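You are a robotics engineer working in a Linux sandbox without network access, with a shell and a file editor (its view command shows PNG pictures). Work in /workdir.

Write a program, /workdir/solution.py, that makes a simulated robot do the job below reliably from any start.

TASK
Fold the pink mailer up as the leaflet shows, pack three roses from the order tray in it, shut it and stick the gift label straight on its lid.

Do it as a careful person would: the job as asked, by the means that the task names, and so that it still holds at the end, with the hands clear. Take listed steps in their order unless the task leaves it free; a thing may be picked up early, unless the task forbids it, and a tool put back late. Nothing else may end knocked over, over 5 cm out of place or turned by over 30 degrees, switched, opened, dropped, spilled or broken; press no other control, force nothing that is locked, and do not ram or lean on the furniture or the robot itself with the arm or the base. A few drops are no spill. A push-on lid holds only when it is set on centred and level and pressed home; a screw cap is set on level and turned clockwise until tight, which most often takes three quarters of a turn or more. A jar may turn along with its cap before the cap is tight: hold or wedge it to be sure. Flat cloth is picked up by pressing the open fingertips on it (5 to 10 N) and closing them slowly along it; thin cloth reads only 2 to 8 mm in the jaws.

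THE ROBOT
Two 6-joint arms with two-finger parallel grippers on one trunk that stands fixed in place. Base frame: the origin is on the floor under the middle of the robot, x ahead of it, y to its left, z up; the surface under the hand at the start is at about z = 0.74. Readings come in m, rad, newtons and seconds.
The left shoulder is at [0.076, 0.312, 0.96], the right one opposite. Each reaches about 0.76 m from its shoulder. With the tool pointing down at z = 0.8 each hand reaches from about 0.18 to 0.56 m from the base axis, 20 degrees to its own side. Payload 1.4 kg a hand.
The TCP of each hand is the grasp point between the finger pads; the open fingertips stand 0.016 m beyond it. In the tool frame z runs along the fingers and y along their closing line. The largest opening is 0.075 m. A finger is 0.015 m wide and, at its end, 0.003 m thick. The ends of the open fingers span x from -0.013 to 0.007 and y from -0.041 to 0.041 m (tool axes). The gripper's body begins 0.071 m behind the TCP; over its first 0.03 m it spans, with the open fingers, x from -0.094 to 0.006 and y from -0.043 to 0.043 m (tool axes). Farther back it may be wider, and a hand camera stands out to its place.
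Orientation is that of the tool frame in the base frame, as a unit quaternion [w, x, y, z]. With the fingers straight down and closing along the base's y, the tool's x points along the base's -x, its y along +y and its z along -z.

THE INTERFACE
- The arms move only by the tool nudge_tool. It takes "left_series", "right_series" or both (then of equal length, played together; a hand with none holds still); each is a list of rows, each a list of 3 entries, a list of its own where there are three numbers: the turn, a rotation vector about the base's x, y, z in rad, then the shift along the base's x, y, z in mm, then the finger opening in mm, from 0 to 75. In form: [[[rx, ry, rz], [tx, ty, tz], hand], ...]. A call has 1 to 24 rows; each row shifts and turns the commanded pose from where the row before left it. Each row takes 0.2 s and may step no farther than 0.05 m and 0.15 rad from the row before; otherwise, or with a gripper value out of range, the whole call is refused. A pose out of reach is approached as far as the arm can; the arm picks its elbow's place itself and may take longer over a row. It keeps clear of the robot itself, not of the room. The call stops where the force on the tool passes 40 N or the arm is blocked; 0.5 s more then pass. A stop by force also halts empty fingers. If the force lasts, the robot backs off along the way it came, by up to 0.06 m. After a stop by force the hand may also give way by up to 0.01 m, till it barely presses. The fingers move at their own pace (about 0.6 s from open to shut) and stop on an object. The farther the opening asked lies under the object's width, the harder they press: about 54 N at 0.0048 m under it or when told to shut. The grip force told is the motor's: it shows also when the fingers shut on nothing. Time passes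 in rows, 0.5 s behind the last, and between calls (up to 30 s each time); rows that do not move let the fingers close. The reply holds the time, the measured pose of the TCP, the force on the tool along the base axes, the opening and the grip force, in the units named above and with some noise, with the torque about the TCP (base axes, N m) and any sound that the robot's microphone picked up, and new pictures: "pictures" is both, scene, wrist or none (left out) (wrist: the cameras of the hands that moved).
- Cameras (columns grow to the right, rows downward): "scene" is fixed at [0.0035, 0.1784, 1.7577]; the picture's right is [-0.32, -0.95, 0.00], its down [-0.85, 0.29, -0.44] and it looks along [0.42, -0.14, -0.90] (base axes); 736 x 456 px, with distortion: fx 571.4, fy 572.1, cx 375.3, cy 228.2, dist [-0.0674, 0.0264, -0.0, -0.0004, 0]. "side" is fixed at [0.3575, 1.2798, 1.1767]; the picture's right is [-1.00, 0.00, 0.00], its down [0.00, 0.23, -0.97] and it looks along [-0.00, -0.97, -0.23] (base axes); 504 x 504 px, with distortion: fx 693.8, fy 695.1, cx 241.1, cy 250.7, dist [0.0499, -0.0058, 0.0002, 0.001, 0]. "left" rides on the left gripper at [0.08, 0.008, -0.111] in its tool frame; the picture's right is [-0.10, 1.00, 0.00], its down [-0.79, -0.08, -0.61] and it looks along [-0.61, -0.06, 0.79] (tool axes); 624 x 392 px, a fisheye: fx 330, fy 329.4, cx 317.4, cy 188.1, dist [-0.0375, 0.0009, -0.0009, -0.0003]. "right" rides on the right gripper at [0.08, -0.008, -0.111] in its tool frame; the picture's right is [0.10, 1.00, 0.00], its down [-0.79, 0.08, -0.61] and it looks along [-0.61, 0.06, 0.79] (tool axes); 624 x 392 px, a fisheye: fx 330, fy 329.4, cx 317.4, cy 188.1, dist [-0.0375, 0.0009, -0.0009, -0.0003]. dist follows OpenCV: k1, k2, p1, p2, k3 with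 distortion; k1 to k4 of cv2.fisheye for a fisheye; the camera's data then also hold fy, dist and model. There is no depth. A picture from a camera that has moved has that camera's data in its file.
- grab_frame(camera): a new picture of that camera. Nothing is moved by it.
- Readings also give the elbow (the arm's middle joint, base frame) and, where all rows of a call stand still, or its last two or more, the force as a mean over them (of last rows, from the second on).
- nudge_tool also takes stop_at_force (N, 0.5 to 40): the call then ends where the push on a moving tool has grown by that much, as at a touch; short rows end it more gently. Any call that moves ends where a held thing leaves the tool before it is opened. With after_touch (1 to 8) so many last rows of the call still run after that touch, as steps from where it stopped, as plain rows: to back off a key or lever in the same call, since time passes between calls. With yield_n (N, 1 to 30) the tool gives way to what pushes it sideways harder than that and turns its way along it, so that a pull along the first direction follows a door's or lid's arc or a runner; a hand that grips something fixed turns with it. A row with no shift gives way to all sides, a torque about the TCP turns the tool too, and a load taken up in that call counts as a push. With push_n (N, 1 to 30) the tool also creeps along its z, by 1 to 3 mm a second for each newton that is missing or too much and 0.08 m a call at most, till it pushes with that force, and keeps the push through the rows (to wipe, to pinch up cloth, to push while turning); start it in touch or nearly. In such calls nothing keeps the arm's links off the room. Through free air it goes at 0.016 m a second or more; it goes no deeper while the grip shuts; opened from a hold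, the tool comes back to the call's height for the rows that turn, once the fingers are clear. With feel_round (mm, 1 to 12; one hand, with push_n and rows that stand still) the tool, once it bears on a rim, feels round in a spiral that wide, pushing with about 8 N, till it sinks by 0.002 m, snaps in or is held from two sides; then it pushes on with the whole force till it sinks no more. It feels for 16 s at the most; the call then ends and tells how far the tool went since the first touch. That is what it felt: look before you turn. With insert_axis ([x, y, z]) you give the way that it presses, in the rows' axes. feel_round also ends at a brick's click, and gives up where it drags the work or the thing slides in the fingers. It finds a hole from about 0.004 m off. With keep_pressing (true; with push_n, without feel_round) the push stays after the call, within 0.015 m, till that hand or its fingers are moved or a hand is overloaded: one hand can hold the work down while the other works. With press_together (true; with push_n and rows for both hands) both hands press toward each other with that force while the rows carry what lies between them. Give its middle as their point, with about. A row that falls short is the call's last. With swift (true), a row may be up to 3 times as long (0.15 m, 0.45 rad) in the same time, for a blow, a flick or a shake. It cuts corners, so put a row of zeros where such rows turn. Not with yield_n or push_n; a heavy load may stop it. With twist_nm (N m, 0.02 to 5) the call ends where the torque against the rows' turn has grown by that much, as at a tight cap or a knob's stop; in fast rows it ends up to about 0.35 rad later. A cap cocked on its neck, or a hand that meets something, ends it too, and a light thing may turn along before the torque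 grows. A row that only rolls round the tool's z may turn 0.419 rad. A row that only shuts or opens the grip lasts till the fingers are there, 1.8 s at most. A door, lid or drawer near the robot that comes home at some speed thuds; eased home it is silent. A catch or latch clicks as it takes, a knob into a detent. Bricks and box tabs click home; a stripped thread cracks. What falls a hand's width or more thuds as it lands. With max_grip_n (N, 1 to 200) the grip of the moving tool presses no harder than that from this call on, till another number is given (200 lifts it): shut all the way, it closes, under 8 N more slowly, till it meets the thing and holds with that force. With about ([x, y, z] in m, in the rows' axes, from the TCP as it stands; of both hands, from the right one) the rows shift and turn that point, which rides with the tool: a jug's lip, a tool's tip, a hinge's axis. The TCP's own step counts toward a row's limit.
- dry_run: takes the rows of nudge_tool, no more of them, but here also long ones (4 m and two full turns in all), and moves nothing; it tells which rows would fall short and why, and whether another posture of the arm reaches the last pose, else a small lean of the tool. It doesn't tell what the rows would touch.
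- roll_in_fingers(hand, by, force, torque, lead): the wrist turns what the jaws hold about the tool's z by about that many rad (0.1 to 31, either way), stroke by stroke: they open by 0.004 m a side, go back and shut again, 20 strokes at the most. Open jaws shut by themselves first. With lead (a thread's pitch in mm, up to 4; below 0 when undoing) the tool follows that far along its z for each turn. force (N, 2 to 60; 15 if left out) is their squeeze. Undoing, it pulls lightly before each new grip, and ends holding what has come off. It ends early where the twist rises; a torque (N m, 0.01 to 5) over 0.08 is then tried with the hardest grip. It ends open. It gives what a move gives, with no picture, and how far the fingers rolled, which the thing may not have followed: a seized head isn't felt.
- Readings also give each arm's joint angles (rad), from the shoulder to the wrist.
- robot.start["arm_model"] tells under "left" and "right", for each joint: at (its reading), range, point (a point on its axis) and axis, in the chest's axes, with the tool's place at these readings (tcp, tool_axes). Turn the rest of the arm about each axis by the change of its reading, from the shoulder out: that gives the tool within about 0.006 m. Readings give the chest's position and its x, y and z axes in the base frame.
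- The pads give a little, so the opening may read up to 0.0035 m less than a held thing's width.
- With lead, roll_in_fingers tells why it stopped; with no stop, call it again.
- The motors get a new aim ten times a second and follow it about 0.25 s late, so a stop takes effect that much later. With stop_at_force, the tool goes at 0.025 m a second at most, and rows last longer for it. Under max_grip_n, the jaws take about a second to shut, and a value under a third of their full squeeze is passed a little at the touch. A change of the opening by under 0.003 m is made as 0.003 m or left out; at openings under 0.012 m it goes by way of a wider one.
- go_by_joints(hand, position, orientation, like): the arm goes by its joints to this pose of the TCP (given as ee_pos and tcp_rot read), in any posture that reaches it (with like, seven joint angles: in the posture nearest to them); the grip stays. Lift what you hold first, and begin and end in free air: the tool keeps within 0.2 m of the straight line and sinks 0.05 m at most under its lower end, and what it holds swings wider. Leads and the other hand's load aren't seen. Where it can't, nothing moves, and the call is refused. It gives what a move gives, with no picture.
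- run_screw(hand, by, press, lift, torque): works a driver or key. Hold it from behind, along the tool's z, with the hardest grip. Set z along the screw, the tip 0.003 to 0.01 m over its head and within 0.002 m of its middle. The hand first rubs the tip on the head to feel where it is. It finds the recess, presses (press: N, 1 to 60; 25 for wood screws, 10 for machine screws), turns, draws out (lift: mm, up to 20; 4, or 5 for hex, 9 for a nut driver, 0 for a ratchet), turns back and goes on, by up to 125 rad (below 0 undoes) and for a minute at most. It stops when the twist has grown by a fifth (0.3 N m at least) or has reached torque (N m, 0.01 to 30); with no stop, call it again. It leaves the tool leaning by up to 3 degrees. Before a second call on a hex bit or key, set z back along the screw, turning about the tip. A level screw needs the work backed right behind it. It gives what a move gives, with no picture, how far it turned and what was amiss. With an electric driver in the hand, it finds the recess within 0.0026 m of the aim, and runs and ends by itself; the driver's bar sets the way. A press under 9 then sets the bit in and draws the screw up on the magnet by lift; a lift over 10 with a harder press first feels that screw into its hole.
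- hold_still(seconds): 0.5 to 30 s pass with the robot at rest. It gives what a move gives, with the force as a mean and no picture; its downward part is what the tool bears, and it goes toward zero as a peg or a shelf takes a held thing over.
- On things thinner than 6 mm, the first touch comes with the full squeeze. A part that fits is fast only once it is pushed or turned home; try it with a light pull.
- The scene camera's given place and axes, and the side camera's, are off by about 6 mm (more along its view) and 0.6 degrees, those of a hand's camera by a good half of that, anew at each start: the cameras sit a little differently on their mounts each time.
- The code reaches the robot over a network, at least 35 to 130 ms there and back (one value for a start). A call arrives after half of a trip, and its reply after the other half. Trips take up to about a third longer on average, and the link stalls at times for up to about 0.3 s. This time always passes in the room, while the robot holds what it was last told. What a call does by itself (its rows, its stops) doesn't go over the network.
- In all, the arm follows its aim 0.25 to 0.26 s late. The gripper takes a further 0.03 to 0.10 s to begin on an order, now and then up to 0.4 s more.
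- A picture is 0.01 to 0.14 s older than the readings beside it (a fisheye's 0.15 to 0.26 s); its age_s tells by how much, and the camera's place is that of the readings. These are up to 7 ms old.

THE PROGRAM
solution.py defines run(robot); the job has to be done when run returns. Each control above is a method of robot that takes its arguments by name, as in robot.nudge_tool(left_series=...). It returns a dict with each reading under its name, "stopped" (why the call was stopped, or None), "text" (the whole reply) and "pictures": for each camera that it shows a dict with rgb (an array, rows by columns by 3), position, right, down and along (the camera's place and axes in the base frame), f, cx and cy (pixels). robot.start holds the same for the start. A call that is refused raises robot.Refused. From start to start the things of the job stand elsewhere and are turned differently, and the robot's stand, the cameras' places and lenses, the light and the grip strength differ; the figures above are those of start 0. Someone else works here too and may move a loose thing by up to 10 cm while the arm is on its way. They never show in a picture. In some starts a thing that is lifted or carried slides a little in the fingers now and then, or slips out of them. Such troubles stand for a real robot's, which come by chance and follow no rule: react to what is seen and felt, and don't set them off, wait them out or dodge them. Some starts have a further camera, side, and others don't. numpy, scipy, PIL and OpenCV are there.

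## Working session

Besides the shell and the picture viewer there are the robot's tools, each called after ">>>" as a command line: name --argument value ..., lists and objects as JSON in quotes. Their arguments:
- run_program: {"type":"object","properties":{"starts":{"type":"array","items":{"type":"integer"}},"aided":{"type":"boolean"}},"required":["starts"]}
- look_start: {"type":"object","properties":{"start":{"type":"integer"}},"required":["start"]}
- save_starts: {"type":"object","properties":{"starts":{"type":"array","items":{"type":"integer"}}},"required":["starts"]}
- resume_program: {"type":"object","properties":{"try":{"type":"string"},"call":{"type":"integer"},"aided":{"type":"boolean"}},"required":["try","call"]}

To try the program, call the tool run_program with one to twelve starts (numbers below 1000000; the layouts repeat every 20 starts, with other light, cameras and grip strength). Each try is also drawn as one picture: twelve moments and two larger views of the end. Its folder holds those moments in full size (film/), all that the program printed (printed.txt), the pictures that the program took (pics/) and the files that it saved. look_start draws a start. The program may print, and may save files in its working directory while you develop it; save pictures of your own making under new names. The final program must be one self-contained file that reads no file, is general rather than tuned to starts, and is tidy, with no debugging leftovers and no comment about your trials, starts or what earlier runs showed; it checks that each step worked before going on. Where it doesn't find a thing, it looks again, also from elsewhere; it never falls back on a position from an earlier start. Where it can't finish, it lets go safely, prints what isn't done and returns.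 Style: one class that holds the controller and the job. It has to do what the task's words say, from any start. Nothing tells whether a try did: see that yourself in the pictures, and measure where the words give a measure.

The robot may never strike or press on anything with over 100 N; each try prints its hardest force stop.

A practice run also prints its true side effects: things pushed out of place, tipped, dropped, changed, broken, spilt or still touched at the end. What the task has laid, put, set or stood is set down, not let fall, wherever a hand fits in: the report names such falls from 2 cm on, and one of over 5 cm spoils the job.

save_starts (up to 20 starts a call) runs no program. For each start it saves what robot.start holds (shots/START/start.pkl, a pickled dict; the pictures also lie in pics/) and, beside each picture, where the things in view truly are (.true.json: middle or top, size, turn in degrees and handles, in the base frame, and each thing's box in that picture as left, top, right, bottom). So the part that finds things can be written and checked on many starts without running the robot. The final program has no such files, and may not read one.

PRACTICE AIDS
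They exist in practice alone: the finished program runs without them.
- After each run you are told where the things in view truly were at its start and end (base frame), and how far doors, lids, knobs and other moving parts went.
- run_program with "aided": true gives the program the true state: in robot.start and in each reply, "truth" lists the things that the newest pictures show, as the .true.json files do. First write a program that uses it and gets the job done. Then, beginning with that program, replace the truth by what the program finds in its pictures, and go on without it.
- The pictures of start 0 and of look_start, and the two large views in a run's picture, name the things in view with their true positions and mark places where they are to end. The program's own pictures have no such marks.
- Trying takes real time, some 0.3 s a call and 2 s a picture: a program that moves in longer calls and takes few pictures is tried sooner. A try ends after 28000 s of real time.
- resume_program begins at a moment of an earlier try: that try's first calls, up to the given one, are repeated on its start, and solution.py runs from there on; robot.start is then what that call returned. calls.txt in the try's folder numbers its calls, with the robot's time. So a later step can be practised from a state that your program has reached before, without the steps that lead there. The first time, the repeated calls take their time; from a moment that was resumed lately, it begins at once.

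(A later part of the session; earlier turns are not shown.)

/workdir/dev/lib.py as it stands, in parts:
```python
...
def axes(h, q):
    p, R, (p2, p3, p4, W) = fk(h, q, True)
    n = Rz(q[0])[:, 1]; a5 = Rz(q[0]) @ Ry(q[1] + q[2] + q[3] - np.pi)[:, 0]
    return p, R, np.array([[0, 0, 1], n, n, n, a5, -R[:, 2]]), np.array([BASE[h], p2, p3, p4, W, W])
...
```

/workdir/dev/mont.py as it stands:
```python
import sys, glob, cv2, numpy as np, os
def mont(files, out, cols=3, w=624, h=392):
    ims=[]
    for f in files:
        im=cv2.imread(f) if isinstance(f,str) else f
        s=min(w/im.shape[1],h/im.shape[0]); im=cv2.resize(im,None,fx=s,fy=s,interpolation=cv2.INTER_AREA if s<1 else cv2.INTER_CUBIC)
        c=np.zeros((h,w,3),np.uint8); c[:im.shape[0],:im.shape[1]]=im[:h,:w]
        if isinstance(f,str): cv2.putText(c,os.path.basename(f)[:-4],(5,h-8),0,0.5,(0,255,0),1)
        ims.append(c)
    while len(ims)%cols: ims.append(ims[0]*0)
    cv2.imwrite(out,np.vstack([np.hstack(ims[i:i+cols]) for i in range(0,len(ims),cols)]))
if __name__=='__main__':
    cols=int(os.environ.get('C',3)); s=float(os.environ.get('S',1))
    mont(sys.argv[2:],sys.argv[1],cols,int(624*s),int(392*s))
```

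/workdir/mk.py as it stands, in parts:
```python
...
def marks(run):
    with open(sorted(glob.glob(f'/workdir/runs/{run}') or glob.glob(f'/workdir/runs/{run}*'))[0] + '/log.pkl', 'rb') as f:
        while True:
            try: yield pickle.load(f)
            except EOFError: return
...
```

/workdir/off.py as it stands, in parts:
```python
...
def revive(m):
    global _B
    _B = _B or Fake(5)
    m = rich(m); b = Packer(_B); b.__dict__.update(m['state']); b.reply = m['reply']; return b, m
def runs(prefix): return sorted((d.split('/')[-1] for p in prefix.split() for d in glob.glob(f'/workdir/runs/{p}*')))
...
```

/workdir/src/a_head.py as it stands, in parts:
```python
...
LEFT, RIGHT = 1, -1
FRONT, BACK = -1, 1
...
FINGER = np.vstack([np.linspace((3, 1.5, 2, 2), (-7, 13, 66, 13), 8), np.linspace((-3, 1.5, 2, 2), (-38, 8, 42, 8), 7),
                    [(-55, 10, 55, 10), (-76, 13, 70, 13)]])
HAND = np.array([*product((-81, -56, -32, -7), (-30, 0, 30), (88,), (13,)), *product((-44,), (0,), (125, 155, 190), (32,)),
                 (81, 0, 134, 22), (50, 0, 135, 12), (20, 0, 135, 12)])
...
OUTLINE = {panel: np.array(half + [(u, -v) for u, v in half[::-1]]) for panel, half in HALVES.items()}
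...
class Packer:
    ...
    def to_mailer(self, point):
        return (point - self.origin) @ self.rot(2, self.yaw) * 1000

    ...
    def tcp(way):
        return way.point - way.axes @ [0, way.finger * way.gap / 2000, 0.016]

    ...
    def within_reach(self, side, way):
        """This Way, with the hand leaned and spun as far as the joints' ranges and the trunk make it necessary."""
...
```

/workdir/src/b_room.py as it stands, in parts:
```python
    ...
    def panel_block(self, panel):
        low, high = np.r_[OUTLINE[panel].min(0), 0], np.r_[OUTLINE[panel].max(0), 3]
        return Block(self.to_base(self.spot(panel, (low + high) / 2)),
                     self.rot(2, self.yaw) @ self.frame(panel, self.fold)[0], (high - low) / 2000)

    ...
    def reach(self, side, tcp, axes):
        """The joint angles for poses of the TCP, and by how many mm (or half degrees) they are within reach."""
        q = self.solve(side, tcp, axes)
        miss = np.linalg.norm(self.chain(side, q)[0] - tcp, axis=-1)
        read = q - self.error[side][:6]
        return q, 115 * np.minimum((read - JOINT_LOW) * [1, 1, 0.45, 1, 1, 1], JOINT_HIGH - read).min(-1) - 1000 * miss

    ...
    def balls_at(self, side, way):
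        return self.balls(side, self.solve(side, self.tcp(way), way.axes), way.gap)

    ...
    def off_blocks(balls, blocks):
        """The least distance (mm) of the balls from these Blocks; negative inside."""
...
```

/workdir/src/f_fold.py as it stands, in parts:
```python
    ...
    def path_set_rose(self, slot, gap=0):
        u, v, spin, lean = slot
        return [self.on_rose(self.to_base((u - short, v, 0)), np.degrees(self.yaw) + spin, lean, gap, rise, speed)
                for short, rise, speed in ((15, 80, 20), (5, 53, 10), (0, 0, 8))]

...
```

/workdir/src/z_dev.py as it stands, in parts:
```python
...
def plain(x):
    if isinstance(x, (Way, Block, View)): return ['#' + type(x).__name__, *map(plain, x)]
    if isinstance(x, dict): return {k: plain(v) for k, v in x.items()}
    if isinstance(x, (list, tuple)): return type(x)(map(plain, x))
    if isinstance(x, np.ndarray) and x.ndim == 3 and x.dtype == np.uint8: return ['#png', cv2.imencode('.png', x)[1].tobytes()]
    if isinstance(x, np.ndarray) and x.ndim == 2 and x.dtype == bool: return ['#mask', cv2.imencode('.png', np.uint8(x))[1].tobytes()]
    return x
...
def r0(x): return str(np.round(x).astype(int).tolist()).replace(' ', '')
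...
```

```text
truly, at the start (base frame, m): pink mailer middle [0.304, -0.121, 0.741], turned -99.0 degrees; rose middle [0.54, 0.246, 0.769], turned -96.0 degrees; pink mailer inside top [0.308, -0.122, 0.743], turned -99.0 degrees; rose middle [0.416, 0.259, 0.769], turned 44.0 degrees; rose middle [0.473, 0.209, 0.769], turned -26.0 degrees; gift label middle [0.388, -0.384, 0.815], turned -88.0 degrees; pink mailer right outer wall middle [0.286, -0.237, 0.741], turned to 0.0 degrees (shut 90.0, open 0.0); pink mailer front wall middle [0.223, -0.109, 0.741], turned to -0.0 degrees (shut 90.0, open 0.0); pink mailer back wall middle [0.386, -0.134, 0.741], turned to -0.0 degrees (shut 90.0, open 0.0); pink mailer right front ear middle [0.208, -0.216, 0.741], turned to -0.0 degrees (shut 90.0, open 0.0); pink mailer right wall top middle [0.282, -0.269, 0.741], turned to -0.0 degrees (shut 90.0, open 0.0); pink mailer right back ear middle [0.368, -0.241, 0.741], turned to 0.0 degrees (shut 90.0, open 0.0); pink mailer right inner wall middle [0.277, -0.299, 0.741], turned to -0.0 degrees (shut 90.0, open 0.0); pink mailer left outer wall middle [0.322, -0.006, 0.741], turned to 0.0 degrees (shut 90.0, open 0.0); pink mailer left front ear middle [0.24, -0.002, 0.741], turned to -0.0 degrees (shut 90.0, open 0.0); pink mailer left back ear middle [0.401, -0.026, 0.741], turned to 0.0 degrees (shut 90.0, open 0.0)
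truly, at the end (base frame, m): pink mailer middle [0.41, -0.131, 0.741], turned -117.0 degrees; rose middle [0.445, -0.128, 0.768], turned -139.0 degrees; pink mailer inside top [0.414, -0.133, 0.743], turned -117.0 degrees; rose middle [0.422, -0.162, 0.764], turned -119.0 degrees; rose middle [0.378, -0.153, 0.768], turned -93.0 degrees; gift label middle [0.407, -0.146, 0.798], turned -116.0 degrees; label feeder middle [0.433, -0.382, 0.777], turned -88.0 degrees; pink mailer right wall top middle [0.372, -0.207, 0.799], turned to 76.1 degrees (shut 90.0, open 0.0); pink mailer right outer wall middle [0.37, -0.21, 0.77], turned to 89.7 degrees (shut 90.0, open 0.0); pink mailer right inner wall middle [0.373, -0.203, 0.772], turned to 103.0 degrees (shut 90.0, open 0.0); pink mailer right lid wing middle [0.377, -0.198, 0.776], turned to 97.0 degrees (shut 90.0, open 0.0); order tray middle [0.476, 0.231, 0.746], turned 84.0 degrees; pink mailer lid middle [0.411, -0.131, 0.796], turned to 91.3 degrees (shut 90.0, open 0.0); pink mailer back wall middle [0.458, -0.155, 0.77], turned to 91.2 degrees (shut 90.0, open 0.0); pink mailer tuck flap middle [0.365, -0.108, 0.769], turned to 88.2 degrees (shut 90.0, open 0.0); pink mailer front wall middle [0.362, -0.106, 0.77], turned to 89.2 degrees (shut 90.0, open 0.0)
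truly, parts that move: pink mailer right outer wall turns from 90 (shut) to 0 (open) degrees: 0 at the start, -0.1 to 90.4 on the way, 89.7 at the end; pink mailer front wall turns from 90 (shut) to 0 (open) degrees: -0 at the start, -0.3 to 91.4 on the way, 89.2 at the end; pink mailer back wall turns from 90 (shut) to 0 (open) degrees: -0 at the start, -0 to 160.8 on the way, 91.2 at the end; pink mailer right front ear turns from 90 (shut) to 0 (open) degrees: -0 at the start, -0 to 167.6 on the way, 89.5 at the end; pink mailer right wall top turns from 90 (shut) to 0 (open) degrees: -0 at the start, -0 to 98.9 on the way, 76.1 at the end; pink mailer right back ear turns from 90 (shut) to 0 (open) degrees: 0 at the start, -72.8 to 143.7 on the way, 89.7 at the end; pink mailer right inner wall turns from 90 (shut) to 0 (open) degrees: -0 at the start, -0 to 106.5 on the way, 103 at the end; pink mailer left outer wall turns from 90 (shut) to 0 (open) degrees: 0 at the start, -0.1 to 90.4 on the way, 89.5 at the end

start 55: the program ran to its end; ended at 1302 s after 638 calls; force stops 0; side effects: none; picture: runs/086_start55/film.png
truly, at the start (base frame, m): pink mailer middle [0.311, -0.086, 0.741], turned -92.0 degrees; rose middle [0.402, 0.22, 0.769], turned 173.0 degrees; pink mailer inside top [0.315, -0.086, 0.743], turned -92.0 degrees; rose middle [0.405, 0.296, 0.769], turned 103.0 degrees; rose middle [0.334, 0.323, 0.769], turned 33.0 degrees; gift label middle [0.405, -0.322, 0.815], turned -101.0 degrees; order tray middle [0.387, 0.283, 0.746], turned -147.0 degrees; pink mailer left inner wall middle [0.317, 0.094, 0.741], turned to -0.0 degrees (shut 90.0, open 0.0); pink mailer right outer wall middle [0.308, -0.203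, 0.741], turned to 0.0 degrees (shut 90.0, open 0.0); pink mailer front wall middle [0.229, -0.084, 0.741], turned to -0.0 degrees (shut 90.0, open 0.0); pink mailer back wall middle [0.394, -0.089, 0.741], turned to -0.0 degrees (shut 90.0, open 0.0); pink mailer left wall top middle [0.316, 0.063, 0.741], turned to -0.0 degrees (shut 90.0, open 0.0); pink mailer right front ear middle [0.227, -0.192, 0.741], turned to -0.0 degrees (shut 90.0, open 0.0); pink mailer right back ear middle [0.389, -0.197, 0.741], turned to 0.0 degrees (shut 90.0, open 0.0); pink mailer right wall top middle [0.307, -0.235, 0.741], turned to -0.0 degrees (shut 90.0, open 0.0); pink mailer right inner wall middle [0.306, -0.266, 0.741], turned to -0.0 degrees (shut 90.0, open 0.0)
truly, at the end (base frame, m): pink mailer middle [0.421, -0.071, 0.741], turned -110.0 degrees; rose middle [0.444, -0.086, 0.768], turned 109.0 degrees; pink mailer inside top [0.425, -0.072, 0.743], turned -110.0 degrees; rose middle [0.406, -0.11, 0.768], turned -29.0 degrees; rose middle [0.429, -0.04, 0.768], turned -15.0 degrees; gift label middle [0.405, -0.084, 0.797], turned -108.0 degrees; label feeder middle [0.449, -0.33, 0.777], turned -101.0 degrees; order tray middle [0.387, 0.283, 0.746], turned -147.0 degrees; pink mailer right wall top middle [0.392, -0.151, 0.799], turned to 82.2 degrees (shut 90.0, open 0.0); pink mailer right outer wall middle [0.391, -0.154, 0.77], turned to 89.6 degrees (shut 90.0, open 0.0); pink mailer right front ear middle [0.363, -0.141, 0.769], turned to 89.5 degrees (shut 90.0, open 0.0); pink mailer right inner wall middle [0.393, -0.148, 0.771], turned to 97.0 degrees (shut 90.0, open 0.0); pink mailer right back ear middle [0.42, -0.161, 0.768], turned to 89.5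 degrees (shut 90.0, open 0.0); pink mailer right lid wing middle [0.397, -0.141, 0.776], turned to 96.9 degrees (shut 90.0, open 0.0)
truly, parts that move: pink mailer left inner wall turns from 90 (shut) to 0 (open) degrees: -0 at the start, -0 to 107.6 on the way, 97.7 at the end; pink mailer right outer wall turns from 90 (shut) to 0 (open) degrees: 0 at the start, -0.3 to 90.4 on the way, 89.6 at the end; pink mailer front wall turns from 90 (shut) to 0 (open) degrees: -0 at the start, -0 to 90.6 on the way, 89.3 at the end; pink mailer back wall turns from 90 (shut) to 0 (open) degrees: -0 at the start, -0 to 160.8 on the way, 91.1 at the end; pink mailer left wall top turns from 90 (shut) to 0 (open) degrees: -0 at the start, -0 to 98.1 on the way, 81.5 at the end; pink mailer right front ear turns from 90 (shut) to 0 (open) degrees: -0 at the start, -0 to 166.9 on the way, 89.5 at the end; pink mailer right back ear turns from 90 (shut) to 0 (open) degrees: 0 at the start, -72.6 to 152.8 on the way, 89.5 at the end; pink mailer right wall top turns from 90 (shut) to 0 (open) degrees: -0 at the start, -0 to 98.3 on the way, 82.2 at the end

start 58: the program ran to its end; ended at 1290 s after 621 calls; force stops 0; side effects: rose was let fall 3 cm into its place; picture: runs/086_start58/film.png
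truly, at the start (base frame, m): pink mailer middle [0.405, -0.107, 0.741], turned -96.0 degrees; rose middle [0.407, 0.222, 0.769], turned 110.0 degrees; pink mailer inside top [0.409, -0.107, 0.743], turned -96.0 degrees; rose middle [0.451, 0.285, 0.769], turned 180.0 degrees; rose middle [0.524, 0.264, 0.769], turned -110.0 degrees; gift label middle [0.505, -0.383, 0.815], turned -83.0 degrees; pink mailer right front ear middle [0.312, -0.206, 0.741], turned to -0.0 degrees (shut 90.0, open 0.0); pink mailer right outer wall middle [0.392, -0.223, 0.741], turned to 0.0 degrees (shut 90.0, open 0.0); pink mailer front wall middle [0.323, -0.098, 0.741], turned to -0.0 degrees (shut 90.0, open 0.0); pink mailer right wall top middle [0.389, -0.255, 0.741], turned to -0.0 degrees (shut 90.0, open 0.0); pink mailer right inner wall middle [0.385, -0.286, 0.741], turned to -0.0 degrees (shut 90.0, open 0.0); pink mailer right back ear middle [0.474, -0.223, 0.741], turned to 0.0 degrees (shut 90.0, open 0.0); pink mailer back wall middle [0.487, -0.116, 0.741], turned to -0.0 degrees (shut 90.0, open 0.0); pink mailer left front ear middle [0.335, 0.01, 0.741], turned to -0.0 degrees (shut 90.0, open 0.0); pink mailer left outer wall middle [0.417, 0.01, 0.741], turned to 0.0 degrees (shut 90.0, open 0.0); pink mailer right lid wing middle [0.557, -0.221, 0.741], turned to 0.0 degrees (shut 90.0, open 0.0)
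truly, at the end (base frame, m): pink mailer middle [0.369, -0.108, 0.741], turned -102.0 degrees; rose middle [0.4, -0.103, 0.768], turned -109.0 degrees; pink mailer inside top [0.373, -0.108, 0.743], turned -102.0 degrees; rose middle [0.389, -0.156, 0.768], turned 9.0 degrees; rose middle [0.351, -0.122, 0.764], turned -142.0 degrees; gift label middle [0.365, -0.128, 0.798], turned -102.0 degrees; pink mailer right wall top middle [0.352, -0.191, 0.799], turned to 80.2 degrees (shut 90.0, open 0.0); pink mailer right outer wall middle [0.351, -0.194, 0.77], turned to 89.6 degrees (shut 90.0, open 0.0); pink mailer right front ear middle [0.322, -0.184, 0.769], turned to 89.5 degrees (shut 90.0, open 0.0); pink mailer right inner wall middle [0.352, -0.187, 0.772], turned to 99.0 degrees (shut 90.0, open 0.0); pink mailer right back ear middle [0.381, -0.197, 0.768], turned to 89.5 degrees (shut 90.0, open 0.0); pink mailer right lid wing middle [0.354, -0.18, 0.776], turned to 97.3 degrees (shut 90.0, open 0.0); label feeder middle [0.55, -0.377, 0.777], turned -83.0 degrees; order tray middle [0.458, 0.264, 0.746], turned -70.0 degrees; pink mailer lid middle [0.37, -0.108, 0.796], turned to 91.3 degrees (shut 90.0, open 0.0); pink mailer front wall middle [0.316, -0.096, 0.77], turned to 89.2 degrees (shut 90.0, open 0.0)
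truly, parts that move: pink mailer right front ear turns from 90 (shut) to 0 (open) degrees: -0 at the start, -0 to 165.9 on the way, 89.5 at the end; pink mailer right outer wall turns from 90 (shut) to 0 (open) degrees: 0 at the start, -0.1 to 90.4 on the way, 89.6 at the end; pink mailer front wall turns from 90 (shut) to 0 (open) degrees: -0 at the start, -0 to 89.7 on the way, 89.2 at the end; pink mailer right wall top turns from 90 (shut) to 0 (open) degrees: -0 at the start, -0 to 99 on the way, 80.2 at the end; pink mailer right inner wall turns from 90 (shut) to 0 (open) degrees: -0 at the start, -0 to 110.8 on the way, 99 at the end; pink mailer right back ear turns from 90 (shut) to 0 (open) degrees: 0 at the start, -70.8 to 147.5 on the way, 89.5 at the end; pink mailer back wall turns from 90 (shut) to 0 (open) degrees: -0 at the start, -0 to 160.3 on the way, 91.2 at the end; pink mailer left front ear turns from 90 (shut) to 0 (open) degrees: -0 at the start, -0 to 169.5 on the way, 89.7 at the end
```

```bash
cd /workdir; ./sm 086
```

```text
086_start40 lock_side_wallx2 clicks ['252', '339'] thuds [] hard places ['[6840,398]'] end t 1338.8 cpu 106
086_start42 lay_out_blankx2 clicks ['266', '344'] thuds [] hard places ['[5121,532]', '[4505,409]'] end t 1305.0 cpu 97
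086_start43 pack_rosex4 clicks ['249', '326'] thuds [] hard places [] EXC Failed('no rose is found') ['pack_roses:1600', 'pack_rose:1573', 'take_rose:1554'] end t 879.7 cpu 70
086_start45 make_roomx2 lower_lidx2 clicks ['249', '319'] thuds [] hard places ['[5157,486]'] EXC Failed('the mailer is not seen as it should be') ['shut_mailer:1662', 'shut_lid:1640', 'lower_lid:1635', 'look:1027'] end t 1244.2 cpu 150
086_start47 pry_earx2 clicks ['280', '349'] thuds [] hard places ['[7478,184]', '[4614,352]', '[1638,266]'] EXC Failed('the label is not seen straight on the lid') ['stick_label:1726'] end t 1289.5 cpu 102
086_start49 lay_out_blankx2 pry_earx2 shut_lidx5 clicks ['275', '346'] thuds [] hard places ['[6522,180]', '[8542,420]'] EXC Failed('the lid does not stay shut') ['shut_mailer:1662'] end t 1306.6 cpu 100
086_start51 clicks ['250', '317'] thuds [] hard places ['[466,292]'] end t 1277.0 cpu 99
086_start52 lay_out_blankx3 pack_rosex5 clicks ['284', '354'] thuds [] hard places [] end t 1384.5 cpu 109
086_start53 lay_out_blankx2 clicks ['269', '337'] thuds [] hard places ['[765,460]'] end t 1244.6 cpu 97
086_start54 pry_earx2 pack_rosex5 take_side_wallx2 clicks ['285', '369'] thuds [] hard places ['[4796,381]'] end t 1421.3 cpu 108
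086_start55 clicks ['252', '329'] thuds [] hard places ['[785,483]', '[820,154]', '[7254,688]'] end t 1301.7 cpu 100
086_start58 clicks ['249', '317'] thuds [] hard places ['[386,245]'] end t 1289.4 cpu 96
```

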